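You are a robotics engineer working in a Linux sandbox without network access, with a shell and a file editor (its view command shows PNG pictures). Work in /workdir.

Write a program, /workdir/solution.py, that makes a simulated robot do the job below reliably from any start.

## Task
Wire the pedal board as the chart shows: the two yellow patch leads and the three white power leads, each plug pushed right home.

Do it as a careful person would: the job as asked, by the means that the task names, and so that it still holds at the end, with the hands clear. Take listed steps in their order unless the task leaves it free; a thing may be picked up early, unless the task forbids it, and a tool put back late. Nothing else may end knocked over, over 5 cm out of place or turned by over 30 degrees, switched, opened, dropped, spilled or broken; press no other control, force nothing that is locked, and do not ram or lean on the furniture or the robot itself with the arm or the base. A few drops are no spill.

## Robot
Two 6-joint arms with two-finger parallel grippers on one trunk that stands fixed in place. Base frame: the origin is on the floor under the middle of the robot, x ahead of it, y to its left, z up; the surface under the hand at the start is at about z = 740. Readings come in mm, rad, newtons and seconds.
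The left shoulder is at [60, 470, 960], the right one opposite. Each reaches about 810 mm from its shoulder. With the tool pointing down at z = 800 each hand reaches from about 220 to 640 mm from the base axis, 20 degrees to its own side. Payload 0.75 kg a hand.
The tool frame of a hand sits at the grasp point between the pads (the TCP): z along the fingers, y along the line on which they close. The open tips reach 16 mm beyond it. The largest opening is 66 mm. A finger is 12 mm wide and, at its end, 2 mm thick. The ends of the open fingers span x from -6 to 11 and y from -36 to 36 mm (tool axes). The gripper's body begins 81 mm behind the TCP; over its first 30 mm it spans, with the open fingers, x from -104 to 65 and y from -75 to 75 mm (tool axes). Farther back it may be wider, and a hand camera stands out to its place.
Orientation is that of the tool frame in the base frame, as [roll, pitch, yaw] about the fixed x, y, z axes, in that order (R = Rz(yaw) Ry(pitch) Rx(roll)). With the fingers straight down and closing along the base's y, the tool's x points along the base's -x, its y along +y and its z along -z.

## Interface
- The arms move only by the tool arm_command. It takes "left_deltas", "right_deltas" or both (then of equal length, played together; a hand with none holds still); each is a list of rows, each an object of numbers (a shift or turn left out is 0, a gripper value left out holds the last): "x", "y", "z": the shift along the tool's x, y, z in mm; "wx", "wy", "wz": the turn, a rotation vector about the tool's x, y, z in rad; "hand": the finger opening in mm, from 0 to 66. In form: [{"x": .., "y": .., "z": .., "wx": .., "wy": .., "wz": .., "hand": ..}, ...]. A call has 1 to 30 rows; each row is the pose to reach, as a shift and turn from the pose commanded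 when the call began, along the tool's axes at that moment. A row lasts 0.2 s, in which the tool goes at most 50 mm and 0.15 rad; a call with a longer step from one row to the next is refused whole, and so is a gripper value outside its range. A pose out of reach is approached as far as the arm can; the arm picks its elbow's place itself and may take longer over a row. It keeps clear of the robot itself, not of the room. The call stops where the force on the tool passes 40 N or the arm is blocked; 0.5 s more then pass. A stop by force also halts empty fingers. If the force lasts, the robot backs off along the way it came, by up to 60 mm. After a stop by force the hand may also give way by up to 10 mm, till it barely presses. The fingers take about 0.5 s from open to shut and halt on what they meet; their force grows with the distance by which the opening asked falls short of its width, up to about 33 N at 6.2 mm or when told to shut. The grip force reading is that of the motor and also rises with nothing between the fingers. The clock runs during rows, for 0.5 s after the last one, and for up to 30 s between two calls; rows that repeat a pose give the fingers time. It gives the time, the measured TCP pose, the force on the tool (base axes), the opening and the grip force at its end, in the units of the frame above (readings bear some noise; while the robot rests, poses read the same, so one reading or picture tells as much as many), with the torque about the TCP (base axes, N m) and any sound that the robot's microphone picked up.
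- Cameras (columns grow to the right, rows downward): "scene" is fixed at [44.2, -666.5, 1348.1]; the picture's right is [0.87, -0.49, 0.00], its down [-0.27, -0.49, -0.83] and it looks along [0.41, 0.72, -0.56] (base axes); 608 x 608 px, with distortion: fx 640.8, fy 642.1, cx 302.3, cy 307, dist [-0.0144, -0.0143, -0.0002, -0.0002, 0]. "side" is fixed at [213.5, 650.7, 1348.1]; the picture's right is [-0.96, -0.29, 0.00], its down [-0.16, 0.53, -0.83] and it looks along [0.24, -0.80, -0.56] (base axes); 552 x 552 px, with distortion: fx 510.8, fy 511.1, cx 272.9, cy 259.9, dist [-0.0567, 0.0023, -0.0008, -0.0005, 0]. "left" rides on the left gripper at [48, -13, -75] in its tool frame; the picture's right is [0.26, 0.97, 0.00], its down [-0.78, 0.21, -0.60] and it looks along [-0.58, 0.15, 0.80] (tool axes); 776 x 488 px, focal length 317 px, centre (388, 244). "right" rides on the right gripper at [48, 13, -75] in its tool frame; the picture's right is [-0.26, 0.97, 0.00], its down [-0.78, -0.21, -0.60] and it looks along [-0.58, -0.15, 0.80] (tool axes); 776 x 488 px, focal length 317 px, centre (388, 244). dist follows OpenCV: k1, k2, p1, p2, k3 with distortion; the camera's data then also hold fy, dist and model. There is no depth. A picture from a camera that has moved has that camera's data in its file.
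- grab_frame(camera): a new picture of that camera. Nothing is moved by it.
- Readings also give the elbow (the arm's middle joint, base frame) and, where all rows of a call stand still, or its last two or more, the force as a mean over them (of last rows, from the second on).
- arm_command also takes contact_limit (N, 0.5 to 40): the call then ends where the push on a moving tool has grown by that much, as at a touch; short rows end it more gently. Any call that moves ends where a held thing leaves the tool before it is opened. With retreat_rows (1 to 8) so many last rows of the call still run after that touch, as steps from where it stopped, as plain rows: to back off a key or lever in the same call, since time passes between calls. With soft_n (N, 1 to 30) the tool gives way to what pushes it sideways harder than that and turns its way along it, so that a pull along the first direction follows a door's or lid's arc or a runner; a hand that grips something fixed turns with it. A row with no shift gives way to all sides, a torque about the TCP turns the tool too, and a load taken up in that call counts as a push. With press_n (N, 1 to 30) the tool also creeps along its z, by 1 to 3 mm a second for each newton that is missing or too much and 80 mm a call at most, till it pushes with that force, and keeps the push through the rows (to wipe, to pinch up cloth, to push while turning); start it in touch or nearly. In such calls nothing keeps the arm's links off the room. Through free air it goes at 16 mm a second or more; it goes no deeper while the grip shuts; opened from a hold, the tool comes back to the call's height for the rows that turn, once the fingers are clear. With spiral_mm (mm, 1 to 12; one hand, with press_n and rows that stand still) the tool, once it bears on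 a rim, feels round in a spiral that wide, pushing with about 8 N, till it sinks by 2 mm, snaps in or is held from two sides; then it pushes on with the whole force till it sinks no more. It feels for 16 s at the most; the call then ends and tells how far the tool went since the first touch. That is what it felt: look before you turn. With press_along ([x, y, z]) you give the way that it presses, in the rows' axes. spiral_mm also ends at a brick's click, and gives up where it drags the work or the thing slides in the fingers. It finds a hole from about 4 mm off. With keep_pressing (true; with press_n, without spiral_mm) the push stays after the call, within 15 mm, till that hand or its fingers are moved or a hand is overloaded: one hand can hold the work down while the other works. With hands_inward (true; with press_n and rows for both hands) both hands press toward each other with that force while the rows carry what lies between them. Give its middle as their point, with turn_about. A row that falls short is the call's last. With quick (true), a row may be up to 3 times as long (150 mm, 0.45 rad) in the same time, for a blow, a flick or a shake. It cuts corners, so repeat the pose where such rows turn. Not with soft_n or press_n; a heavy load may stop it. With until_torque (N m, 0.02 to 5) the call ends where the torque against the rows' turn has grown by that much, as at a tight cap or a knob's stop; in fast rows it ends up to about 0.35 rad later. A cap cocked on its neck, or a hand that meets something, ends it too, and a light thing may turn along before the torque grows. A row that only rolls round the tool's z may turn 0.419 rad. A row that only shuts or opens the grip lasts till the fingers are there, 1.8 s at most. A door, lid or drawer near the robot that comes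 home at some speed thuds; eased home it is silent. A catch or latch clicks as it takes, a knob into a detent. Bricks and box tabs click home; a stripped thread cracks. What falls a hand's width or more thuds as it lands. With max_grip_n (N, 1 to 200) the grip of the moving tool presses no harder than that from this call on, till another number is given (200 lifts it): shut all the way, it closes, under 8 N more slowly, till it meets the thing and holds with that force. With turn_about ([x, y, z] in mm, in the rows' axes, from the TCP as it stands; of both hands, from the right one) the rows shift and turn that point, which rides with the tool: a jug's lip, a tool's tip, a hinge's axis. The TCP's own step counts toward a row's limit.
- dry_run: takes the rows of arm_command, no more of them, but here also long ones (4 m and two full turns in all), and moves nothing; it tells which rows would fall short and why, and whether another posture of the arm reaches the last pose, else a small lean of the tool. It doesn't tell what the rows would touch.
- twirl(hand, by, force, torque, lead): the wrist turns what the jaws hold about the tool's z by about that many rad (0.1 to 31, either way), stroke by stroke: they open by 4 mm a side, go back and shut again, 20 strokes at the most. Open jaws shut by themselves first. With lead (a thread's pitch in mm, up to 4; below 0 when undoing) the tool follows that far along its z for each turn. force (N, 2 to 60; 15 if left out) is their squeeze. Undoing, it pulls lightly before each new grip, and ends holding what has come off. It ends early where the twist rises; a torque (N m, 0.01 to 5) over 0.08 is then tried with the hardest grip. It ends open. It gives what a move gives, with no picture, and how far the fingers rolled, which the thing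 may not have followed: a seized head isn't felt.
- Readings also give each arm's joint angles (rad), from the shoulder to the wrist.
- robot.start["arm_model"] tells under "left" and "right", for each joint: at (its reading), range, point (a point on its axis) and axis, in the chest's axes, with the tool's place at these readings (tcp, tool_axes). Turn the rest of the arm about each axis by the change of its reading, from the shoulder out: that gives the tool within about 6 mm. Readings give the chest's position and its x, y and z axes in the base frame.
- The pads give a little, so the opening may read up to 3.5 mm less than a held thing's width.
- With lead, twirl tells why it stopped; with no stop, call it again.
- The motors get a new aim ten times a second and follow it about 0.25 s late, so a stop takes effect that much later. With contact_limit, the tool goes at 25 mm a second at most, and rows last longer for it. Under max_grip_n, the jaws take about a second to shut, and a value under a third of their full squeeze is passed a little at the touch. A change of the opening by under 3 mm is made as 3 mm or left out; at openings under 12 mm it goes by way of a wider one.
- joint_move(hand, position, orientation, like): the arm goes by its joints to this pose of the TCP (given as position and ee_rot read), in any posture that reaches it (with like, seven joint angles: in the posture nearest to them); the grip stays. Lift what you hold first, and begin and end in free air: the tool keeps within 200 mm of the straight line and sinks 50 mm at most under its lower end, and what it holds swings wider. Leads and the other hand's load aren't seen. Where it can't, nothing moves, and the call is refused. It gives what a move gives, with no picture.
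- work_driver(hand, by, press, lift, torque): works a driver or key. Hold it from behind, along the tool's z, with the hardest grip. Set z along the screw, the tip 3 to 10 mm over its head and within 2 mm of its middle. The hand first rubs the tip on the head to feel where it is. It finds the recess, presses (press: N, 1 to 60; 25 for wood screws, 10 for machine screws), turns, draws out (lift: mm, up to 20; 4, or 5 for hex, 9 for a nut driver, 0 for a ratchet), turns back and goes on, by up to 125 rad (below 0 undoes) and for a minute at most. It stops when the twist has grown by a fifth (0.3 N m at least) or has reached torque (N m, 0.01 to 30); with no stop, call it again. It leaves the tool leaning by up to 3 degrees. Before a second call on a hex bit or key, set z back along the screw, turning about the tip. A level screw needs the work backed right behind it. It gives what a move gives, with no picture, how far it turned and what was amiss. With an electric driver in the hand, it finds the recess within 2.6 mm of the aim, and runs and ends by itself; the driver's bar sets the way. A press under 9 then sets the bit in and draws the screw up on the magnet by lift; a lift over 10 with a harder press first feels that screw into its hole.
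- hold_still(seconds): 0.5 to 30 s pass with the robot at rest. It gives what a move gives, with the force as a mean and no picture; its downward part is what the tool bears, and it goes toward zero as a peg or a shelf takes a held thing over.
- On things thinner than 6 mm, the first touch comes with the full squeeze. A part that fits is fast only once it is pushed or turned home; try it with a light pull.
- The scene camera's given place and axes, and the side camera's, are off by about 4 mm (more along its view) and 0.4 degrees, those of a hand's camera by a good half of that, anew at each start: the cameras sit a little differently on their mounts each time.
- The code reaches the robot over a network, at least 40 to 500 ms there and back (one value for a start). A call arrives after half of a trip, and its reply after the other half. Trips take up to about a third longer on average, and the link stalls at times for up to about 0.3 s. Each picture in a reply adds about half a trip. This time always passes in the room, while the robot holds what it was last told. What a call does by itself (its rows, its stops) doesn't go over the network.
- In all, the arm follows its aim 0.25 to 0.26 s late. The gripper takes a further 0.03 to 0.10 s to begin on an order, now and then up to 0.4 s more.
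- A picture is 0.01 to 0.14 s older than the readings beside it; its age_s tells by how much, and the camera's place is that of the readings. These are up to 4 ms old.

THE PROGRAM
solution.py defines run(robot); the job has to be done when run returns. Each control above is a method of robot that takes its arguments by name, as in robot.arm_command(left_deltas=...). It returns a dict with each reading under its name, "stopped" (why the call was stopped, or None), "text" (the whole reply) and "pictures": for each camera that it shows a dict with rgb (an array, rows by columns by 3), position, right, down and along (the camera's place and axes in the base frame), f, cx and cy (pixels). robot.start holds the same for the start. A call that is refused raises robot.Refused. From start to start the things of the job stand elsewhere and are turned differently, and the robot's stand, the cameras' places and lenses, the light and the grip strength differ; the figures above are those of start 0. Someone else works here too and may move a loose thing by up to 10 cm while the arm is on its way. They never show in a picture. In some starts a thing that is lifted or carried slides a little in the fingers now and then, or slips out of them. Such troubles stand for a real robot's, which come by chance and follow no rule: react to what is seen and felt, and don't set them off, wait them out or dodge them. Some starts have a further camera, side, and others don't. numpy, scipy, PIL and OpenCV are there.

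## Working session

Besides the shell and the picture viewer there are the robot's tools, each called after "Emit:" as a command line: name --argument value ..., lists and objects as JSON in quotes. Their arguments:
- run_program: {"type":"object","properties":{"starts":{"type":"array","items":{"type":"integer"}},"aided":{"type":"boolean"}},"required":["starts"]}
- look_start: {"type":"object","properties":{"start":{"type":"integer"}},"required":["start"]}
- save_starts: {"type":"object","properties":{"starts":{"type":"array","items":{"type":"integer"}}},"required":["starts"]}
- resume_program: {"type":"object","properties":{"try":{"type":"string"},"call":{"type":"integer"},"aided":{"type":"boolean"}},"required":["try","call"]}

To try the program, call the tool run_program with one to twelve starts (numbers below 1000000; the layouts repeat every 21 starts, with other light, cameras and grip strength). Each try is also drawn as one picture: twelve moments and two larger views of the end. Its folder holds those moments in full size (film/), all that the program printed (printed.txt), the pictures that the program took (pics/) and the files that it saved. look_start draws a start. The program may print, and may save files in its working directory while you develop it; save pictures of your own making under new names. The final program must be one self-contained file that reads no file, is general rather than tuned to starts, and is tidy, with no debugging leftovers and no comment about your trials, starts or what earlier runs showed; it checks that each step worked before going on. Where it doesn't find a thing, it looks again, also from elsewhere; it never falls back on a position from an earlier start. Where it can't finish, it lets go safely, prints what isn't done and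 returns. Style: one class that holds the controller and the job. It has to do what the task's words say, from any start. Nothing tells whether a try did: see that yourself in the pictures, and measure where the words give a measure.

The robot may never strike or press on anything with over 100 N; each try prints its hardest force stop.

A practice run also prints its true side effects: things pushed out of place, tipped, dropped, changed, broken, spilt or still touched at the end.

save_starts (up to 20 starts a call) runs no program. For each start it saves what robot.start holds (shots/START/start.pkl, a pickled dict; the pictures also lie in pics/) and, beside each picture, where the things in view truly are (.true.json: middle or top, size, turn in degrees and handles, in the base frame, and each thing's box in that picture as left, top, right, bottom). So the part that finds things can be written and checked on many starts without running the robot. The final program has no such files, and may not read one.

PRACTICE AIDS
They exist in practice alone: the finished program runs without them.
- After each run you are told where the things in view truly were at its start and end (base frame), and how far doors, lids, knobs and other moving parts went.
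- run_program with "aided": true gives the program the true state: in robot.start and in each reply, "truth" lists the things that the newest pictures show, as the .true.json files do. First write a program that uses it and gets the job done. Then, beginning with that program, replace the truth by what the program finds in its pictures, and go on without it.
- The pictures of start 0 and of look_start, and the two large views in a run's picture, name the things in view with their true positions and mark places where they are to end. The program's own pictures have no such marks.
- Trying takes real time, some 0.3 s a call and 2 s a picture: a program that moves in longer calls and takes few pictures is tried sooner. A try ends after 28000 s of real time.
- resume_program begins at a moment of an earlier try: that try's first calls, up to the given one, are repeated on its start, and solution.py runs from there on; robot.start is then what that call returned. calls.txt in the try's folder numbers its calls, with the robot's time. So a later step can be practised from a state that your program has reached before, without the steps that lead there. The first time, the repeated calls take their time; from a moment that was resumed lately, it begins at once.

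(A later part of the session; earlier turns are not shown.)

View /workdir/tmp/m.png

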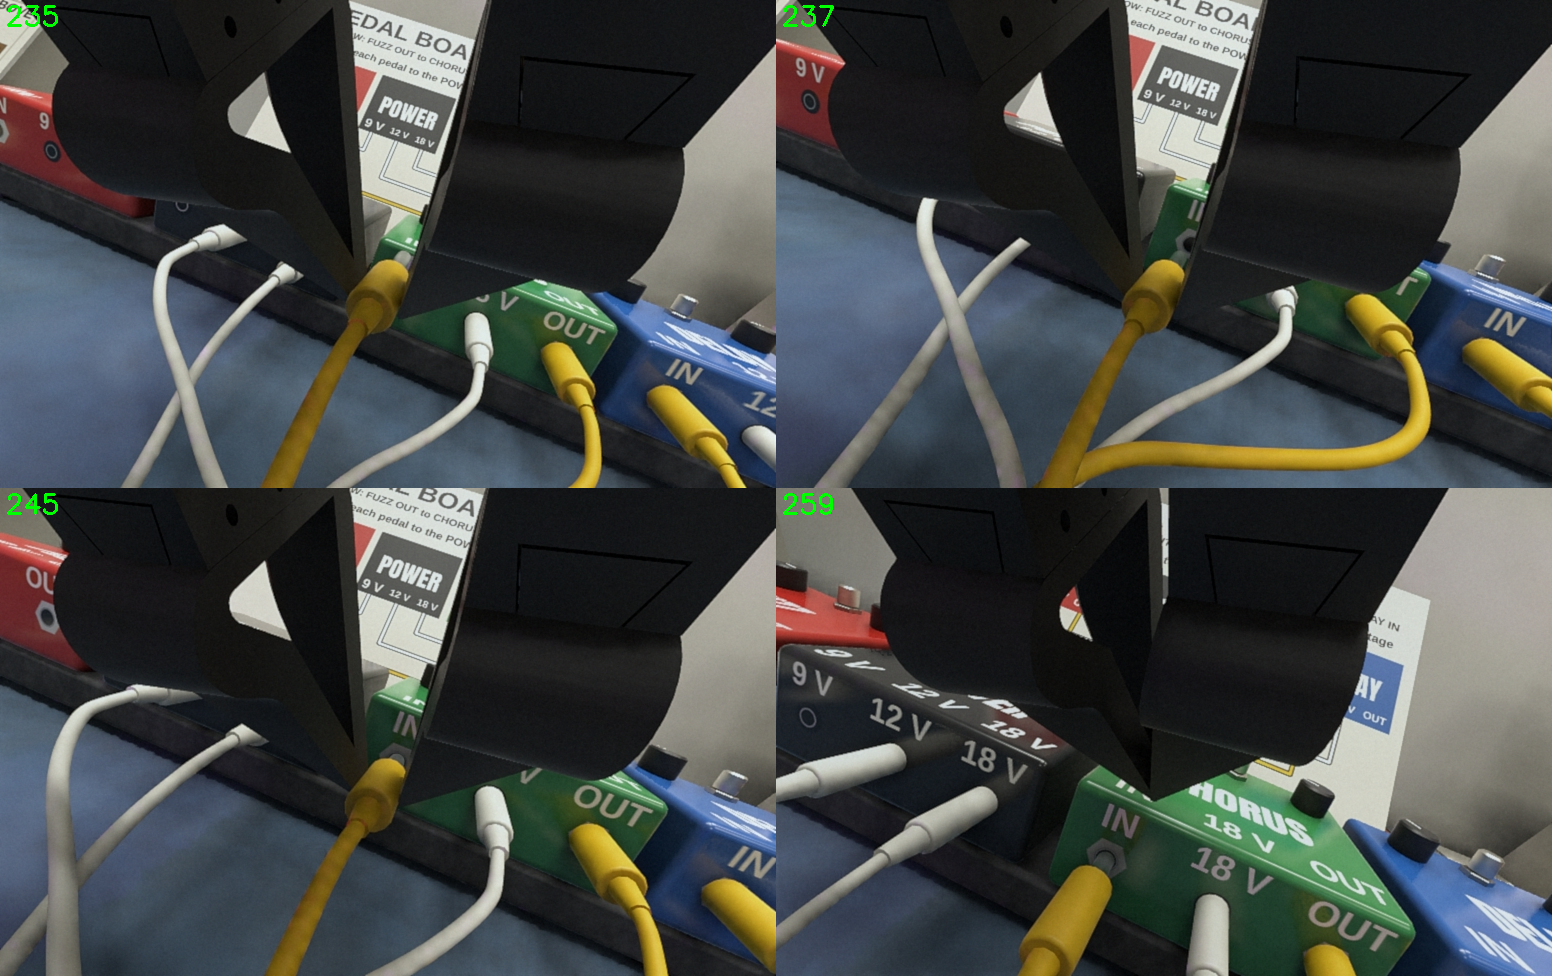

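```bash
cd /workdir && wc -l job.py dev.py && sed -n 1,420p job.py
```

```text
 1138 job.py
  107 dev.py
 1245 total
"""Wires the pedal board: finds the leads with the hand cameras and pushes every plug home."""
from itertools import permutations, product
from types import SimpleNamespace

import cv2
import numpy as np
from numpy.linalg import inv, norm
from scipy.optimize import linear_sum_assignment
from scipy.spatial.distance import cdist
from scipy.spatial.transform import Rotation

HANDS = ('left', 'right')
SIDE = {'left': 1, 'right': -1}
JOINTS = [0, 1, 3, 4, 5, 6]
EX, EY, EZ = np.eye(3)
STIFFNESS = np.array([65, 400, 330, 100, 150, 30.])  # N m a rad
UPPER_ARM, FOREARM, WRIST, CRANK = 305.9, 300., 200., .1974

# Board frame: origin in the middle of the row of sockets, x into the board, y left, z up (mm).
TOP, TABLE = 24.6, -46.0
BOXES = {'FUZZ': (195, 38.5, (200, 45, 40), ('IN', '9 V', 'OUT')),
         'POWER': (65, 58, (50, 50, 52), ('9 V', '12 V', '18 V')),
         'CHORUS': (-65, 65, (60, 150, 70), ('IN', '18 V', 'OUT')),
         'DELAY': (-195, 51, (45, 90, 185), ('IN', '12 V', 'OUT'))}
LABELS = {'IN': (11.5, 1.23, .1), '9 V': (18.3, 1.23, -.2), 'OUT': (26.1, 1.045, .4),
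          '12 V': (25.3, 1.045, .2), '18 V': (25.3, 1.045, .2)}
SCALE = 3.0
GRIPPER = np.array([[x, y * side, z, 1] for x, y, z in ((-104, 75, -81), (65, 75, -81), (65, 75, -111), (22, 45, -40),
                                                        (-20, 45, -40), (0, 15, 16)) for side in (-1, 1)])
VIEWS = [(-145, 200), (-145, 70), (-145, -70), (-145, -200), (-100, -270), (-90, -135), (-90, 0), (-90, 135),
         (-100, 270), (-210, 160), (-210, 0), (-210, -160)]
TILTS = np.radians([0, 10, 20, 30, 40, 50])
CARRYING = [.2, .1, 0, 0, 0, .2]
ROLLS = np.radians([0, -10, 10, -20, 20, -30, 30])
AIMS = [(0, 0), (0, 0), (0, 2), (0, -2), (2, 0), (-2, 0), (2, 2), (-2, -2), (-2, 2), (2, -2)]
WIRING = {'yellow': [('FUZZ OUT', 'CHORUS IN'), ('CHORUS OUT', 'DELAY IN')],
          'white': [('FUZZ 9 V', 'POWER 9 V'), ('POWER 12 V', 'DELAY 12 V'), ('POWER 18 V', 'CHORUS 18 V')]}
SOCKETS = {f'{name} {label}': box[0] + 40. - 40 * k for name, box in BOXES.items() for k, label in enumerate(box[3])}

# Plug frame: origin in the middle of the body's front face, x toward the tip.
BODY = {'white': 25.9, 'yellow': 26.3}
ROUNDING = {'white': (.7, .4), 'yellow': (1., .5)}
RADIUS = {'white': 5.5, 'yellow': 7.0}
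TIP = {'white': 9.0, 'yellow': 30.0}
SLEEVE_END, CABLE = 41., 335.
RELAY, SHIFT = 4., .35
STEPS = 36
STILL = 3.
FLUSH = {'white': .2, 'yellow': .6}
PROBE = {'white': 13, 'yellow': 10}

# Layout of the estimated state: board pose, then for each arm the lasting and the passing
# errors of its joint readings and the error of its camera mount.
BOARD = np.arange(4)
LASTING = {'left': np.arange(4, 10), 'right': np.arange(22, 28)}
PASSING = {h: i + 6 for h, i in LASTING.items()}
MOUNT = {h: i + 12 for h, i in LASTING.items()}


def frame(turn=np.eye(3), place=(0, 0, 0)):
    pose = np.eye(4)
    pose[:3, :3], pose[:3, 3] = turn, place
    return pose


def rot(vector):
    return cv2.Rodrigues(np.asarray(vector, float))[0]


def twist(start, end):
    """Shift and rotation vector from one pose to another, in the axes that both are given in."""
    return np.r_[end[:3, 3] - start[:3, 3], Rotation.from_matrix(end[:3, :3] @ start[:3, :3].T).as_rotvec()]


def moved(pose, step):
    return frame(rot(step[3:]) @ pose[:3, :3], pose[:3, 3] + step[:3])


def unit(vectors):
    return vectors / (norm(vectors, axis=-1, keepdims=True) + 1e-9)


def shifted(pose, x=0., y=0., z=0.):
    return frame(pose[:3, :3], pose[:3, 3] + [x, y, z])


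class Setback(Exception):
    """A step did not work; it may be tried again."""


class PedalBoardWirer:
    def __init__(self, robot):
        self.robot = robot
        self.chest = frame(place=robot.start['chest position'])
        self.landmarks = self.draw_landmarks()
        self.state = np.zeros(40)
        spread = np.r_[300, 300, 5, .3, np.tile(np.r_[[.02] * 3, [.04] * 3, [.001] * 6, [2] * 3, [.005] * 3], 2)]
        self.cov = np.diag(spread ** 2)
        self.plugs, self.arms, self.snapped = [], {}, False
        for hand in HANDS:
            model = {k: np.array(v, float) for k, v in robot.start['arm_model'][hand].items()}
            self.arms[hand] = arm = SimpleNamespace(
                axes=unit(model['axis'][JOINTS]), points=model['point'][JOINTS], zero=model['at'][JOINTS],
                limits=model['range'][JOINTS].T,
                tool=frame(Rotation.from_matrix(model['tool_axes'].T).as_matrix(), model['tcp']),
                plug=None, hold=None, tilt=0., roll=0., sighted=False, fixed=False, anchored=False,
                lag=np.array([[-2.5, -31, -14.5, -4.5, -1.5, -5], [1.5, -5, -3.5, 1.5, 3.5, 2.5]]) / 1000)
        self.note(robot.start)
        for hand, arm in self.arms.items():
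            arm.command, arm.aim = self.read_pose(hand), arm.q
            arm.mount = inv(arm.command) @ self.given_pose(robot.start['pictures'][hand])

    # ---------------------------------------------------------------- kinematics

    def note(self, reading):
        """Keep a reply; the finely read position sharpens the coarsely read joint angles."""
        self.reading = reading
        self.snapped |= 'snap' in str(reading.get('heard'))
        for hand, arm in self.arms.items():
            q = np.array(reading[hand + '_joint angles'])[JOINTS]
            pose, jac = self.chain(hand, q)
            arm.q = q + jac[:3].T @ np.linalg.solve(jac[:3] @ jac[:3].T + 4e3 * np.eye(3),
                                                    reading[hand + '_position'] - pose[:3, 3])

    def read_pose(self, hand):
        turn = Rotation.from_euler('xyz', self.reading[hand + '_ee_rot']).as_matrix()
        return frame(turn, self.reading[hand + '_position'])

    @staticmethod
    def given_pose(picture):
        axes = np.array([picture['right'], picture['down'], picture['along']]).T
        return frame(Rotation.from_matrix(axes).as_matrix(), picture['position'])

    def chain(self, hand, q):
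        """Tool pose and Jacobian in the base frame."""
        arm, pose, axes, points = self.arms[hand], self.chest, [], []
        for axis, point, angle in zip(arm.axes, arm.points, q - arm.zero):
            axes.append(pose[:3, :3] @ axis)
            points.append(pose[:3, :3] @ point + pose[:3, 3])
            turn = rot(axis * angle)
            pose = pose @ frame(turn, point - turn @ point)
        pose = pose @ arm.tool
        return pose, np.c_[np.cross(axes, pose[:3, 3] - np.array(points)), axes].T

    def inverse(self, hand, pose, q):
        weight = np.r_[1, 1, 1, 200, 200, 200]
        for _ in range(30):
            here, jac = self.chain(hand, q)
            miss, jac = twist(here, pose) * weight, jac * weight[:, None]
            if norm(miss) < .03:
                break
            step = np.linalg.solve(jac.T @ jac + 30 * np.eye(6), jac.T @ miss)
            q = np.clip(q + step / max(1, abs(step).max() / .4), *self.arms[hand].limits)
        return q, norm(miss)

    def posture(self, hand, pose):
        """Joint angles, elbow up, for this pose of the board frame; the arm is stretched if it is too far off."""
        pose, side = self.board() @ pose, SIDE[hand]
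        reach = pose[:3, 3] - WRIST * pose[:3, 2] - self.chest[:3, 3] - self.arms[hand].points[1]
        swing, slope = np.arctan2(reach[1], reach[0]), np.arccos(reach[2] / norm(reach))
        far = min(norm(reach), UPPER_ARM + FOREARM - 1)
        upper = slope - np.arccos((UPPER_ARM ** 2 + far ** 2 - FOREARM ** 2) / (2 * UPPER_ARM * far)) - CRANK
        fore = slope + np.arccos((FOREARM ** 2 + far ** 2 - UPPER_ARM ** 2) / (2 * FOREARM * far))
        wrist = (rot(swing * EZ) @ rot(fore * EY)).T @ pose[:3, :3]
        roll, spin = np.arctan2(wrist[1, 2], wrist[0, 2]), np.arctan2(wrist[2, 1], -wrist[2, 0])
        spin += 2 * np.pi * round((swing - np.arctan2(-pose[0, 1], pose[1, 1]) - roll - spin) / (2 * np.pi))
        return np.array([-side * swing, upper, fore - upper, -side * roll, np.arccos(wrist[2, 2]), -side * spin])

    def board(self, state=None):
        state = self.state if state is None else state
        return frame(rot(state[3] * EZ), state[:3] + [530, 40, 786])

    def tool(self, hand, state=None):
        """Best estimate of the true tool pose in the board frame."""
        state = self.state if state is None else state
        q = self.arms[hand].q + state[LASTING[hand]] + state[PASSING[hand]]
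        return inv(self.board(state)) @ self.chain(hand, q)[0]

    def mount(self, hand, state=None):
        return moved(self.arms[hand].mount, (self.state if state is None else state)[MOUNT[hand]])

    def camera(self, hand, state=None):
        return self.tool(hand, state) @ self.mount(hand, state)

    @staticmethod
    def posed(place, tilt):
        """Tool pose with the fingers leaning forward by tilt from straight down (rad)."""
        return frame(rot(-tilt * EY) @ np.diag([-1., 1, -1]), place)

    # ---------------------------------------------------------------- motion

    def play(self, hand, poses, opening=None):
        """Command these poses of the base frame in turn; False if the robot stopped short."""
        arm, path = self.arms[hand], []
        for last, pose in zip([arm.command] + poses, poses):
            step = twist(last, pose)
            count = int(max(norm(step[:3]) / 48, norm(step[3:]) / .14)) + 1
            path += [moved(last, step * (k + 1) / count) for k in range(count)]
        for first in range(0, len(path), 30):
            rows = []
            for pose in path[first:first + 30]:
                step = twist(np.eye(4), inv(arm.command) @ pose)
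                rows.append(dict(zip(('x', 'y', 'z', 'wx', 'wy', 'wz'), map(float, step))))
                if opening is not None:
                    rows[-1]['hand'] = float(opening)
            before = arm.q
            self.note(self.robot.arm_command(**{hand + '_deltas': rows}))
            self.age(hand, abs(arm.q - before))
            arm.command = pose
            if self.reading['stopped'] or 'out of reach' in self.reading['text']:
                arm.command, arm.aim, arm.anchored = self.read_pose(hand), arm.q, False
                return False
        return True

    def anchor(self, hand):
        """Command an absolute pose, so that the relative commands start from a known one."""
        arm = self.arms[hand]
        goal = shifted(self.read_pose(hand), z=15)
        self.note(self.robot.joint_move(hand=hand, position=list(map(float, goal[:3, 3])),
                                        orientation=list(self.reading[hand + '_ee_rot']),
                                        like=list(self.reading[hand + '_joint angles'])))
        arm.command, arm.aim, arm.anchored = goal, self.inverse(hand, goal, arm.q)[0], True

    def age(self, hand, travel):
        """Widen the estimate after a move."""
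        lasting, passing = LASTING[hand], PASSING[hand]
        keep = np.exp(-travel / .05) * .9
        self.state[passing] *= keep
        self.cov[passing] *= keep[:, None]
        self.cov[:, passing] *= keep
        self.cov[passing, passing] += .0007 ** 2 * (1 - keep ** 2)
        self.cov[lasting, lasting] += .002 ** 2 * travel

    def go(self, hand, *goals, opening=None, stride=25., insist=False):
        """Move the true tool in straight lines through these poses of the board frame."""
        arm = self.arms[hand]
        error = self.state[LASTING[hand]] + self.state[PASSING[hand]]
        q = held = start = arm.q
        here, poses, aim, way = self.tool(hand), [], arm.aim, np.zeros(6)
        for goal in goals:
            step = twist(here, goal)
            count = int(max(norm(step[:3]) / stride, norm(step[3:]) / min(.1, stride / 200))) + 1
            for k in range(1, count + 1):
                q = self.inverse(hand, self.board() @ moved(here, step * k / count), q + error)[0] - error
                due = abs(q - held) > .0012
                way = np.where(due, np.sign(q - held), way)
                held = np.where(due, q, held)
                aim = np.where(way != 0, q + np.where(way > 0, arm.lag[1], arm.lag[0]), aim)
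                poses.append(self.chain(hand, aim)[0])
            here = goal
        arm.aim = aim
        if not self.play(hand, poses + poses[-1:], opening):
            raise Setback(self.reading['stopped'] or 'the arm cannot follow')
        if norm(twist(self.tool(hand), here)[:3]) > 25:
            raise Setback('the arm did not get there')
        lag = self.inverse(hand, arm.command, arm.q)[0] - arm.q
        arm.way = way
        for j in np.flatnonzero((insist | (abs(arm.q - start) > .004)) & (way != 0)):
            side = int(way[j] > 0)
            arm.lag[side, j] += .4 * np.clip(lag[j] - arm.lag[side, j], -.008, .008)

    def settle(self, hand, goal, tolerance, tries):
        """Go to the goal until the tool is within this tolerance ahead, aside and up; gives the miss."""
        arm, way = self.arms[hand], rot(np.arctan2(-goal[0, 1], goal[1, 1]) * EZ)
        lag = arm.lag.copy()
        for _ in range(tries):
            self.go(hand, goal, stride=6, insist=True)
            miss = (self.tool(hand) - goal)[:3, 3] @ way
            if (abs(miss) < tolerance).all():
                break
        if miss[2] > 2.5:
            arm.lag = lag
        return miss

    def grip(self, hand, opening, rows=2):
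        self.play(hand, [self.arms[hand].command] * rows, opening)
        return self.reading[hand + '_grip_width']

    # ---------------------------------------------------------------- estimation

    @staticmethod
    def project(camera, points, lens=np.array([317.2, 387.5, 243.5])):
        seen = (points - camera[:3, 3]) @ camera[:3, :3]
        return lens[0] * seen[..., :2] / np.maximum(seen[..., 2:], 1) + lens[1:]

    @staticmethod
    def refine(misses, prior, cov, guess, free, sigma, gate):
        """Robust iterated Kalman update; misses(x) has a row (px) for each measured point."""
        x, info = guess.copy(), inv(cov)
        for k in range(9):
            miss = misses(x)
            if k % 3 == 0:
                jac = np.zeros(miss.shape + x.shape)
                for i in free:
                    jac[..., i] = (misses(x + 1e-5 * np.eye(len(x))[i]) - miss) / 1e-5
            weight = 1 / (sigma * (1 + (norm(miss, axis=1) / max(.8, gate * .6 ** k)) ** 2)) ** 2
            weighted = (jac * weight[:, None, None]).reshape(-1, len(x)).T
            normal = weighted @ jac.reshape(-1, len(x)) + info
            x = x - np.linalg.solve(normal, weighted @ miss.ravel() + info @ (x - prior))
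        cov = inv(normal)
        return x, (cov + cov.T) / 2, norm(misses(x), axis=1)

    # ---------------------------------------------------------------- seeing the board

    @staticmethod
    def draw_word(text, width, height, stroke):
        parts = []
        for letter in text:
            glyph = np.zeros((120, 140), np.uint8)
            cv2.putText(glyph, letter, (15, 100), cv2.FONT_HERSHEY_SIMPLEX, 3.2, 255, stroke, cv2.LINE_AA)
            if letter == '1':
                cv2.line(glyph, (33, 98), (68, 98), 255, stroke - 2)
            x, y, w, h = cv2.boundingRect(glyph)
            parts.append(cv2.resize(glyph[y:y + h, x:x + w], (w, 80)) if w else np.zeros((80, 20), np.uint8))
            parts.append(np.zeros((80, 9), np.uint8))
        size = round(width * SCALE), round(height * SCALE)
        word = cv2.resize(np.hstack(parts[:-1]), size, interpolation=cv2.INTER_AREA)
        return np.pad(word, int(2 * SCALE)).astype(np.float32)

    @staticmethod
    def draw_socket(jack, on_colour):
        size = int(19 * SCALE)
        y, x = (np.mgrid[:size * 4, :size * 4] + .5) / 4 / SCALE - size / SCALE / 2
        r = np.hypot(x, y)
        if jack:
            face = (np.maximum(abs(y), abs(y) / 2 + abs(x) * .866) < 6.85) * (r > 3.7) - .1 * (r < 3.7)
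        else:
            face = (abs(r - 3.65) < .35) - .1 * on_colour * (r < 6.2)
        return cv2.resize(face.astype(np.float32) * 255, (size, size), interpolation=cv2.INTER_AREA)

    def draw_landmarks(self):
        """The print on the boxes as (middle, direction of the print's down, picture)."""
        marks = []
        for name, (middle, width, _, labels) in BOXES.items():
            marks.append((np.array([36.3, middle - .3, TOP]), -EX, self.draw_word(name, width, 20.8, 25)))
            for k, label in enumerate(labels):
                y, (width, grown, shift) = middle + 40 - 40 * k, LABELS[label]
                on_top = self.draw_word(label, width * grown, 8.7 * grown + .4, 12)
                marks += [(np.array([10.7, y - shift, TOP]), -EX, on_top),
                          (np.array([0, y - shift, 15.8]), -EZ, self.draw_word(label, width, 8.7, 12)),
                          (y * EY, -EZ, self.draw_socket('V' not in label, name != 'POWER'))]
        return marks

    @staticmethod
    def rectify(image, camera, middle, right, down, size, scale, lens=np.array([317.2, 387.5, 243.5])):
        """Square-on view of a patch of a plane, at scale px a mm."""
        matrix = np.array([[lens[0], 0, lens[1]], [0, lens[0], lens[2]], [0, 0, 1]])
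        corner = middle - (right * (size[0] - 1) + down * (size[1] - 1)) / 2 / scale
        warp = matrix @ camera[:3, :3].T @ np.c_[right / scale, down / scale, corner - camera[:3, 3]]
        return cv2.warpPerspective(image, warp, size, flags=cv2.INTER_LINEAR | cv2.WARP_INVERSE_MAP)

    @staticmethod
    def peak(before, at, after):
        return np.clip((before - after) / 2 / np.minimum(before - 2 * at + after, -1e-9), -1, 1)

    def match_landmarks(self, grey, camera, reach):
        """Rows of x, y, z, column, row for the landmarks found within reach (mm) of their expected place."""
        found, pad = [], int(reach * SCALE)
        for middle, down, template in self.landmarks:
            h, w = template.shape
            half = np.array([[1, 1], [1, -1], [-1, 1], [-1, -1]]) * [w / SCALE / 2 - 1, h / SCALE / 2 - 1]
            corners = self.project(camera, middle + half @ np.array([EY, down]))
            sight = camera[:3, 3] - middle
            facing = np.cross(EY, down) @ unit(sight)
            if facing < .2 or (corners < 0).any() or (corners >= grey.shape[::-1]).any():
                continue
            patch = self.rectify(grey, camera, middle, -EY, down, (w + 2 * pad, h + 2 * pad), SCALE)
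            blur = .7 * norm(sight) / 317.2 * SCALE
            soft = cv2.GaussianBlur(template, (0, 0), blur, sigmaY=blur / max(facing, .3))
            score = cv2.matchTemplate(patch, soft, cv2.TM_CCOEFF_NORMED)
            _, best, _, (x, y) = cv2.minMaxLoc(score)
            if best > .6 and 0 < x < 2 * pad and 0 < y < 2 * pad and patch[y:y + h, x:x + w].std() > 3:
                dx, dy = x + self.peak(*score[y, x - 1:x + 2]) - pad, y + self.peak(*score[y - 1:y + 2, x]) - pad
                found.append(np.r_[middle, self.project(camera, middle + (dy * down - dx * EY) / SCALE)])
        return np.array(found)

    def track(self, hand, rgb, reaches, guess):
        """Fit the state to the print on the boxes; gives the number of good matches, state and covariance."""
        grey, free = rgb.min(2).astype(np.float32), np.r_[BOARD, LASTING[hand], PASSING[hand], MOUNT[hand]]
        for reach in reaches:
            found = self.match_landmarks(grey, self.camera(hand, guess), reach)
            if len(found) < 2:
                return 0, self.state, self.cov
            guess, cov, miss = self.refine(lambda x: self.project(self.camera(hand, x), found[:, :3]) - found[:, 3:],
                                           self.state, self.cov, guess, free, .35, 3 * reach)
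        return int((miss < 1).sum()), guess, cov

    def draw_box(self, name, scale):
        middle, _, colour, _ = BOXES[name]
        top = np.full((int(62 * SCALE), int(130 * SCALE), 3), 45, np.float32)
        top[:, int(7 * SCALE):int(123 * SCALE)] = colour
        for place, _, word in self.landmarks:
            if place[2] == TOP and abs(place[1] - middle) < 60:
                h, w = word.shape
                row, column = int((62 - place[0]) * SCALE - h / 2), int((middle - place[1] + 65) * SCALE - w / 2)
                patch = top[row:row + h, column:column + w]
                patch += (235 - patch) * word[..., None] / 255
        small = cv2.resize(top, None, fx=scale / SCALE, fy=scale / SCALE, interpolation=cv2.INTER_AREA)
        return cv2.GaussianBlur(small, (0, 0), 1)

    def search_board(self, hand, rgb):
        """Look for the tops of the boxes anywhere on the table and track the likeliest places."""
        scale, size, middle, places = .5, (500, 200), np.array([570, 0, 786 + TOP]), []
        camera, image = self.board() @ self.camera(hand), cv2.GaussianBlur(rgb, (0, 0), 1).astype(np.float32)
        boxes = {name: self.draw_box(name, scale) for name in BOXES}
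        for yaw in np.radians(np.arange(-20, 21, 5)):
            turn = rot(yaw * EZ)
            view = self.rectify(image, camera, middle, -turn @ EY, -turn @ EX, size, scale)
            for name, box in boxes.items():
                _, score, _, (x, y) = cv2.minMaxLoc(cv2.matchTemplate(view, box, cv2.TM_CCOEFF_NORMED))
                offset = np.array([y + (box.shape[0] - size[1]) / 2, x + (box.shape[1] - size[0]) / 2, 0]) / scale
                origin = middle - turn @ (offset + [31, BOXES[name][0], TOP])
                places.append((score, np.r_[origin - [530, 40, 786], yaw, self.state[4:]]))
        best = 0, self.state, self.cov
        for _, guess in sorted(places, key=lambda place: -place[0])[:5]:
            best = max(best, self.track(hand, rgb, (10, 6, 3, 2), guess), key=lambda fit: fit[0])
            if best[0] >= 14:
                break
        return best
```

```bash
cd /workdir && sed -n 420,790p job.py
```

```text
    def doubt_board(self, shift):
        self.cov[BOARD, BOARD] += np.array([shift, shift, 0, shift / 200]) ** 2

    def find_board(self, hand, rgb):
        """Search the whole picture for the board, which may have been moved."""
        before, cov, arm = self.board(), self.cov.copy(), self.arms[hand]
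        if arm.sighted:
            self.doubt_board(60)
        count, state, spread = self.search_board(hand, rgb)
        if count < 7:
            self.cov = cov
            return False
        self.state, self.cov, arm.sighted = state, spread, True
        change = inv(self.board()) @ before
        for plug in self.loose():
            plug.pose = np.r_[(change @ np.r_[plug.pose[:3], 1])[:3], plug.pose[3] + np.arcsin(change[1, 0]), 0]
        return True

    def look(self, hand, expected=0):
        """Take a picture and let the board in it correct the estimate; under so many landmarks, search for it."""
        arm, rgb = self.arms[hand], self.robot.grab_frame(camera=hand)['pictures'][hand]['rgb']
        count, state, cov = self.track(hand, rgb, (9, 4, 2) if expected else (5, 2), self.state)
        self.matches = count
        arm.fixed = count >= max(2, expected) and arm.sighted
        if arm.fixed:
            self.state, self.cov = state, cov
        elif expected:
            arm.fixed = self.find_board(hand, rgb)
        return rgb

    # ---------------------------------------------------------------- seeing fingers and plugs

    def find_edges(self, image, points, normals, reach, floor):
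        """For each point, the nearby place along its normal where the image falls most steeply."""
        steps = np.arange(-reach - 1, reach + 1.01, .5)
        where = (points[:, None] + normals[:, None] * steps[:, None]).astype(np.float32)
        values = cv2.remap(image, where[..., 0], where[..., 1], cv2.INTER_LINEAR, borderMode=cv2.BORDER_REPLICATE)
        fall, steps = values[:, :-2] - values[:, 2:], steps[1:-1]
        k = np.argmax((fall * np.exp(-.5 * (steps / reach) ** 2))[:, 1:-1], 1) + 1
        before, at, after = (fall[np.arange(len(k)), k + d] for d in (-1, 0, 1))
        return points + normals * (steps[k] + .5 * self.peak(before, at, after))[:, None], at > floor

    def fit_outline(self, outline, image, floor, prior, cov, free, reaches, sigma):
        """Fit outline(x), image points and their outward normals, to the edges of a bright thing."""
        x, spread, good = prior, cov, np.zeros(1, bool)
        for reach in reaches:
            points, normals = outline(x)
            edges, good = self.find_edges(image, points, normals, reach, floor)
            if good.sum() < 8:
                return prior, cov, 0.
            x, spread, miss = self.refine(lambda y: ((outline(y)[0] - edges) * normals).sum(1, keepdims=True)[good],
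                                          prior, cov, x, free, sigma, 2 * reach)
        return x, spread, (miss < .9).sum() / len(good)

    def fit_fingers(self, hand, rgb):
        """Correct the camera's mount by the outline of the fingertips."""
        corners = np.array([[-11.3, 2.6, -12], [-1.5, 0, 16], [8.3, 0, 16], [8.3, 2.6, 16], [12.4, 10.9, -4]])
        corners[:, 1] += .505 * self.reading[hand + '_grip_width']
        edges = [(corners[a] * [1, side, 1], (corners[a + 1] - corners[a]) * [1, side, 1], side, t)
                 for side in (-1, 1) for a in (0, 1, 3) for t in np.linspace(.1, .9, 8 if a == 1 else 14)]
        start, along, side, t = map(np.array, zip(*edges))
        points = start + along * t[:, None]

        def outline(x):
            camera = self.mount(hand, x)
            seen = self.project(camera, points)
            tangent = unit(self.project(camera, points + .01 * along) - seen)
            return seen, tangent[:, ::-1] * [1, -1] * side[:, None]

        image = cv2.GaussianBlur(-np.sqrt(rgb.max(2).astype(np.float32)), (0, 0), .8)
        state, cov, share = self.fit_outline(outline, image, .4, self.state, self.cov, MOUNT[hand],
                                             (16, 16, 10, 5, 3, 2), 1.5)
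        if share > .5:
            self.state, self.cov = state, cov
        return share

    @staticmethod
    def plug_colour(rgb, kind):
        """Picture that is bright where the colour is that of such a plug."""
        red, green, blue = cv2.split(rgb.astype(np.float32))
        warm = np.minimum(red, green)
        return cv2.GaussianBlur(np.minimum(warm, blue) if kind == 'white' else warm - blue, (0, 0), .6)

    def plug_outline(self, camera, kind, front, axis, grown=0.):
        """Image points round a plug's body and their outward normals; front and axis may be stacks."""
        front, axis = front[..., None, :], axis[..., None, :]
        across = unit(np.cross(axis, camera[:3, 3] - front))
        near = np.cross(across, axis)
        s = np.linspace(0, BODY[kind], 14)[1:-1, None]
        angle = np.radians([12, 24, 36, 48, 132, 144, 156, 168])[:, None]
        parts = [(front - s * axis + side * RADIUS[kind] * across, axis + 0 * s) for side in (-1, 1)]
        for end, angles in ((1, np.r_[angle, np.radians([[66], [82], [98], [114]])]), (-1, angle)):
            rounding = ROUNDING[kind][end < 0]
            middle = front - axis * (rounding if end > 0 else BODY[kind] - rounding)
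            bulge = -near * np.sign(((camera[:3, 3] - middle) * axis).sum(-1, keepdims=True) * end)
            parts.append((middle + (RADIUS[kind] - rounding) * (np.cos(angles) * across + np.sin(angles) * bulge),
                          np.cos(angles) * bulge - np.sin(angles) * across))
        points, along = (np.concatenate(part, -2) for part in zip(*parts))
        seen = self.project(camera, points)
        normals = unit(self.project(camera, points + .01 * along) - seen)[..., ::-1] * [1, -1]
        outward = ((seen - self.project(camera, front - BODY[kind] / 2 * axis)) * normals).sum(-1, keepdims=True)
        normals *= np.sign(outward)
        local = (points - camera[:3, 3]) @ camera[:3, :3]
        slant = np.hypot(1, (normals * local[..., :2] / local[..., 2:]).sum(-1, keepdims=True))
        margin = np.repeat([0, *ROUNDING[kind]], [24, 12, 8])[:, None] + grown
        return seen + normals * margin * 317.2 / local[..., 2:] * slant, normals

    @staticmethod
    def heading(yaw, pitch=0.):
        return np.stack([np.cos(yaw) * np.cos(pitch), np.sin(yaw) * np.cos(pitch), np.sin(pitch) + 0 * yaw], -1)

    def fit_plug(self, camera, image, kind, guess, spread, reaches):
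        """Fit x, y, z, yaw and pitch of a plug; gives them and the share of the outline that was seen."""
        prior = np.r_[guess, 0.]

        def outline(x):
            seen, normals = self.plug_outline(camera, kind, x[:3], self.heading(x[3], x[4]))
            return seen + normals * x[5], normals

        x, _, share = self.fit_outline(outline, image, 10, prior, np.diag(np.r_[spread, .3] ** 2), range(6),
                                       reaches, .5)
        return x[:5], share

    def find_plugs(self, camera, image, kind):
        """Plugs of this kind that lie on the table before the board."""
        def mean(points):
            where = points.astype(np.float32)
            return cv2.remap(image, where[..., 0], where[..., 1], cv2.INTER_LINEAR, borderValue=np.nan).mean(1)

        def on_axis(front, axis, first, last):
            return mean(self.project(camera, front[:, None] + axis[:, None] * np.linspace(first, last, 8)[:, None]))

        level = TABLE + RADIUS[kind]
        middle, size = np.array([-185, 0, level]), (900, 350)
        view = self.rectify(image, camera, middle, -EY, -EX, size, 1.)
        view = cv2.morphologyEx(view, cv2.MORPH_TOPHAT, np.ones((29, 29), np.uint8))
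        thick = cv2.erode(view, cv2.getStructuringElement(cv2.MORPH_ELLIPSE, (7, 7)))
        thick = cv2.GaussianBlur(thick, (0, 0), 3)
        rows, columns = np.nonzero((thick > 12) & (thick == cv2.dilate(thick, np.ones((11, 11), np.uint8))))
        plugs = []
        for k in np.argsort(-thick[rows, columns])[:24]:
            centre = middle + [(size[1] - 1) / 2 - rows[k], (size[0] - 1) / 2 - columns[k], 0]
            yaw, slide = (a.ravel() for a in np.meshgrid(np.radians(np.arange(0, 360, 8)), np.arange(4, 24, 3.)))
            axis = self.heading(yaw)
            front = centre + axis * slide[:, None]
            inside, outside = (mean(self.plug_outline(camera, kind, front, axis, grown)[0]) for grown in (-2, 2.5))
            score = np.nan_to_num(inside - outside + .3 * (on_axis(front, axis, -30, -42) - on_axis(front, axis, 3, 15)))
            best = np.argmax(score)
            if score[best] < 60:
                continue
            pose, share = self.fit_plug(camera, image, kind, np.r_[front[best], yaw[best], 0],
                                        [3, 3, .3, .15, .01], (4, 2))
            body, sleeve, pin = (on_axis(pose[None, :3], self.heading(pose[None, 3]), *part)[0]
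                                 for part in ((-22, -5), (-33, -40), (6, 13)))
            if share > .6 and sleeve > max(.55 * body, pin) and pose[0] < -8:
                plugs.append(SimpleNamespace(kind=kind, pose=pose, share=share, score=score[best]))
        return plugs

    def see_seated(self, camera, image, plug):
        """Measure how far a plug stands out of its socket, if it is in plain view."""
        for out in np.arange(0, TIP[plug.kind], 7):
            pose, share = self.fit_plug(camera, image, plug.kind, self.home(plug) - [out, 0, 0, 0, 0],
                                        [3, .5, .3, .02, .02], (6, 4, 2))
            if share > .9:
                plug.gap = FLUSH[plug.kind] - pose[0]
                return

    def distinct(self, plugs):
        kept = []
        for plug in sorted(plugs, key=lambda plug: -plug.score * plug.share):
            if all(norm(self.plug_middle(plug.pose) - self.plug_middle(other.pose)) > 10 for other in kept):
                kept.append(plug)
        return kept

    def plug_middle(self, pose):
        return pose[:3] - 13 * self.heading(pose[3], pose[4])

    @staticmethod
    def plug_frame(pose):
        return frame(rot(pose[3] * EZ) @ rot(-pose[4] * EY), pose[:3])

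    # ---------------------------------------------------------------- planning

    def strain(self, hand, pose):
        """How awkward this pose of the board frame is for the arm; infinite if it is of no use."""
        q, corners = self.posture(hand, pose) - self.state[LASTING[hand]], GRIPPER @ pose.T
        hits = ((corners[:, 0] > -3) & (corners[:, 2] < 45) & (abs(corners[:, 1]) < 280)).any()
        if hits or corners[:6, 2].min() < TABLE + 5:
            return np.inf
        if q[1] > 1.17 or q[2] < .42 or abs(q[3]) > 2.2 or q[4] < .24 or abs(q[5]) > 2.9:
            return np.inf
        excess = np.maximum(0, [q[1] - 1.05, .9 - q[2], q[3], .5 - q[4]])
        return excess ** 2 @ [60, 4, .5, 12]

    def reachable(self, hand, pose):
        """The pose, drawn toward the arm's shoulder as far as needed."""
        shoulder = (inv(self.board()) @ self.chest @ np.r_[self.arms[hand].points[1], 1])[:3]
        step = 15 * unit((shoulder - pose[:3, 3]) * [1, 1, 0])
        for _ in range(25):
            if self.strain(hand, pose) < 1.2:
                break
            pose = shifted(pose, *step)
        return pose

    def grasp_pose(self, kind, pose, tilt, up=0., roll=0.):
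        """Tool pose round the plug's body, with the fingertips level with its underside."""
        back = max(14, 14 + 16 * np.sin(tilt) - 8.3 * np.cos(tilt))
        rise = 16 * np.cos(tilt) + 8.3 * np.sin(tilt) - RADIUS[kind] - back * np.sin(pose[4]) + up
        return frame(rot(pose[3] * EZ) @ rot(roll * EX), pose[:3]) @ self.posed([-back, 0, rise], tilt)

    def grasp_costs(self, kind, pose):
        """Strain for each hand (rows) and tilt (columns) of holding a plug in this pose."""
        return np.array([[self.strain(hand, self.grasp_pose(kind, pose, tilt)) for tilt in TILTS] for hand in HANDS])

    def seat_costs(self, hand, kind, socket, tilt):
        """Strain for each roll about the plug's axis of pushing it into this socket."""
        seat = np.array([0, SOCKETS[socket], 0, 0, 0])
        poses = [self.grasp_pose(kind, seat, tilt, 0, roll) for roll in ROLLS]
        low = [max(0, -(GRIPPER[:6] @ pose[2]).min()) for pose in poses]
        return np.array([2 * self.strain(hand, pose) for pose in poses]) + abs(ROLLS) + np.array(low) / 30

    def socket_costs(self, kind, socket):
        costs = [[self.seat_costs(hand, kind, socket, tilt).min() for tilt in TILTS] for hand in HANDS]
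        return costs + np.array([np.inf, 2, .6, .1, 0, .5])

    def loose(self, kind=None):
        return [plug for plug in self.plugs if not plug.seated and kind in (None, plug.kind)]

    def pair(self, kind, found):
        """The likeliest leads among these plugs, each with its left plug first, and the worst mismatch."""
        def mismatch(a, b):
            gap = b.pose[:3] - a.pose[:3]
            return abs(norm(gap) - 48) + abs(gap @ self.heading(a.pose[3])) + 50 * (1 - np.cos(a.pose[3] - b.pose[3]))

        plugs = [plug for plug in found if plug.kind == kind and plug.share > .75][:8]
        table = {(i, k): mismatch(plugs[i], plugs[k]) for i, k in permutations(range(len(plugs)), 2)}
        ways = [list(zip(order[::2], order[1::2])) for order in permutations(range(len(plugs)), 2 * len(WIRING[kind]))]
        if not ways:
            return None, np.inf
        best = min(ways, key=lambda way: sum(map(table.get, way)))
        return [sorted((plugs[i], plugs[k]), key=lambda plug: -plug.pose[1]) for i, k in best], max(map(table.get, best))

    def assign(self, kind, leads):
        """Give each lead the sockets that are easiest for it."""
        sockets = {name: self.socket_costs(kind, name) for pair in WIRING[kind] for name in pair}
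        grasps = {id(plug): self.grasp_costs(kind, plug.pose) for lead in leads for plug in lead}

        def effort(lead, pair):
            ways = [abs(plug.pose[1] - SOCKETS[name]) for plug, name in zip(lead, pair)]
            return min(ways) / 50 + max(ways) / 200 + sum(
                min((grasps[id(plug)] + sockets[name]).min(), sockets[name].min() + RELAY, 10)
                for plug, name in zip(lead, pair))

        for lead, pair in zip(leads, min(permutations(WIRING[kind]), key=lambda pairs: sum(map(effort, leads, pairs)))):
            for plug, partner, name in zip(lead, lead[::-1], pair):
                plug.partner, plug.socket, plug.seated, plug.gap = partner, name, False, None
                plug.slack, plug.turns = STILL, 0
                self.plugs.append(plug)

    def course(self, first, last):
        """Likely course in plan of a lead whose plugs have these poses."""
        ways = self.heading(np.array([first[3], last[3]]))[:, :2]
        rears = np.array([first[:2], last[:2]]) - SLEEVE_END * ways
        leaning = unit(ways + .7 * ways[::-1] * [[first[2] == 0], [last[2] == 0]])
        pulls = rears - .62 * np.sqrt(max(CABLE ** 2 - norm(rears[0] - rears[1]) ** 2, 100)) * leaning
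        t = np.linspace(0, 1, 40)[:, None]
        cable = (1 - t) ** 3 * rears[0] + 3 * t * (1 - t) * ((1 - t) * pulls[0] + t * pulls[1]) + t ** 3 * rears[1]
        return np.r_[np.linspace(first[:2], rears[0], 5), cable, np.linspace(rears[1], last[:2], 5)]

    def crowding(self, points, pose):
        """How much these points of a lead are in the way of grasping and lifting a plug; 1 is right over it."""
        body, pin = (norm(points - (pose[:3] + ahead * self.heading(pose[3]))[:2], axis=1).min() for ahead in (-13, 12))
        return max(max(0, 1 - body / 45) ** 2, .5 * max(0, 1 - pin / 35) ** 2)

    @staticmethod
    def home(plug):
        return np.array([0, SOCKETS[plug.socket], 0, 0, 0])

    @staticmethod
    def trailed(plug, pose, other):
        """Likely pose of a loose plug once its partner has been carried home from the other pose."""
        side = np.sign(SOCKETS[plug.partner.socket] - SOCKETS[plug.socket])
        ahead, aside = -other[0], side * (SOCKETS[plug.partner.socket] - other[1])
        pushed, pulled = max(0, ahead - 45) * np.exp(-max(0, aside) / 40), max(0, aside - 120)
        shift = .54 * pushed - .05 * pulled, side * (.08 * pulled - .72 * pushed - 3), 0
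        return np.r_[pose[:3] + shift, side * np.radians(11 - .38 * ahead - .17 * aside) + .27 * np.sin(pose[3]), 0]

    def hindrance(self, plug, pose, own, course, seated):
        """Trouble to expect in wiring a plug from this pose, from a lead with that course and those ends seated."""
        bodies = [points for points, fixed in zip((course[:5], course[-5:]), seated) if fixed]
        blocked = sum(np.clip(3 - norm(points - pose[:2], axis=1).min() / 15, 0, 1.5) for points in bodies)
        way = norm(pose[:2] - self.home(plug)[:2])
        dragged = max(0, 1 - cdist(own[:25], course).min() / 20) * way / (2000 if all(seated) else 1000)
        on_top = plug.kind == 'yellow' and not any(seated)
        return blocked + (self.crowding(course, pose) + dragged) * (.4 if on_top else 1) + .03 * (sum(seated) == 1)

    def forecast(self, poses):
        """For each plug, the least trouble to expect in all if the wiring goes on with it from these poses."""
        count = len(self.plugs)
        homes, table = [self.home(plug) for plug in self.plugs], np.zeros((count, 2, count // 2, 4))
        later = [poses[i] if plug.seated or plug.partner.seated else self.trailed(plug, poses[i], poses[i ^ 1])
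                 for i, plug in enumerate(self.plugs)]
        courses = [[self.course(*ends) for ends in ((poses[i], poses[i + 1]), (homes[i], later[i + 1]),
                                                    (later[i], homes[i + 1]), homes[i:i + 2])] for i in range(0, count, 2)]
        for (i, plug), second in product(enumerate(self.plugs), (0, 1)):
            pose, other = (later[i], homes[i ^ 1]) if second else (poses[i], poses[i ^ 1])
            own = self.course(pose, other)
            for lead, ends in product(range(count // 2), range(4)):
                table[i, second, lead, ends] = self.hindrance(plug, pose, own, courses[lead][ends], divmod(ends, 2)[::-1])
            apart = np.sign(homes[i ^ 1][1] - homes[i][1]) * (other[1] - pose[1])
            table[i, second, i // 2] = .05 * second + max(0, 1 - apart / (90 if second else 40)) ** 2
        sets, bits = np.arange(2 ** count)[:, None], np.arange(count)
        done = sets >> bits & 1
        costs = sum(table[bits, done[:, bits ^ 1], lead, sets >> 2 * lead & 3] for lead in range(count // 2))
        least = np.zeros(len(sets))
        for _ in bits:
            totals = np.where(done, np.inf, costs + least[sets | 1 << bits])
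            least = np.r_[totals[:-1].min(1), 0]
        now = sum(plug.seated << i for i, plug in enumerate(self.plugs))
        return totals[now], costs[now]

    def next_move(self):
        """The plug to take next and, if it had better be shifted out of the others' way first, where to."""
        poses = [plug.pose for plug in self.plugs]
        totals, costs = self.forecast(poses)
        first = np.argmin(totals + [plug.turns // 3 + 5 * (plug.slack > STILL) for plug in self.plugs])
        best = totals.min(), self.plugs[first], None
        fresh = [i for i, plug in enumerate(self.plugs) if not plug.seated and plug.turns < 2 and plug.slack <= STILL]
        for i, both, x, y in product(fresh, (False, True), (0, -45), (-70, -40, 0, 40, 70)):
            group = [i, i ^ 1][:1 + both]
            price = sum(SHIFT + costs[k] for k in group)
            if price > best[0] or both and (i ^ 1 not in fresh or (poses[i][1] - poses[i ^ 1][1]) * (y or 1) < 0):
                continue
            trial = [np.r_[pose[0] + x, pose[1] + y, TABLE + RADIUS[plug.kind], .8 * np.sin(pose[3]) + y / 300, 0]
                     if k in group else pose for k, (plug, pose) in enumerate(zip(self.plugs, poses))]
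            if abs(trial[i][1]) < 285 and trial[i][0] > -170 and self.grasp_costs(self.plugs[i].kind, trial[i]).min() < 1:
                total = price + self.forecast(trial)[0].min()
                best = min(best, (total, self.plugs[i], trial[i]), key=lambda move: move[0])
        return best[1:]

    def staging(self, plug, grasps, sockets):
        """Where to lay a plug that no arm can take to its socket at once; gives that pose and the costs."""
        points = np.vstack([self.course(other.pose, other.partner.pose) for other in self.plugs
                            if other is not plug and other.partner is not plug])
        spots = []
        for x in (-70, -100, -130, -160):
            for y in np.arange(-260, 261, 15.):
                span = y - plug.partner.pose[1]
                pose = np.array([x, y, TABLE + RADIUS[plug.kind], np.radians(np.clip(.28 * span, -60, 60)), 0])
                cost = (abs(y - plug.pose[1]) + abs(y - SOCKETS[plug.socket]) - x / 2) / 200
                spots.append((cost + 6 * self.crowding(points, pose) + max(0, abs(span) - 220) / 20, pose))
        best = np.inf, None, None
        for cost, pose in sorted(spots, key=lambda spot: spot[0]):
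            if cost < best[0]:
                there = self.grasp_costs(plug.kind, pose)
                carry = grasps + there + CARRYING
                best = min(best, (cost + carry.min() + (there + sockets).min(), pose, carry), key=lambda b: b[0])
        return best[1:]

    # ---------------------------------------------------------------- moving about

    def park(self, hand):
        home = inv(self.board()) @ self.posed([330, 400 * SIDE[hand], 980], 0)
        if norm(home[:3, 3] - self.tool(hand)[:3, 3]) > 60:
            self.sweep(hand, home, 90)

    def travel(self, hand, goal, level, opening=None, stride=40.):
        """Sweep to the goal with the other arm out of the way."""
        other = HANDS[hand == 'left']
        ends = [(self.board() @ pose)[1, 3] for pose in (self.tool(hand), goal)]
```

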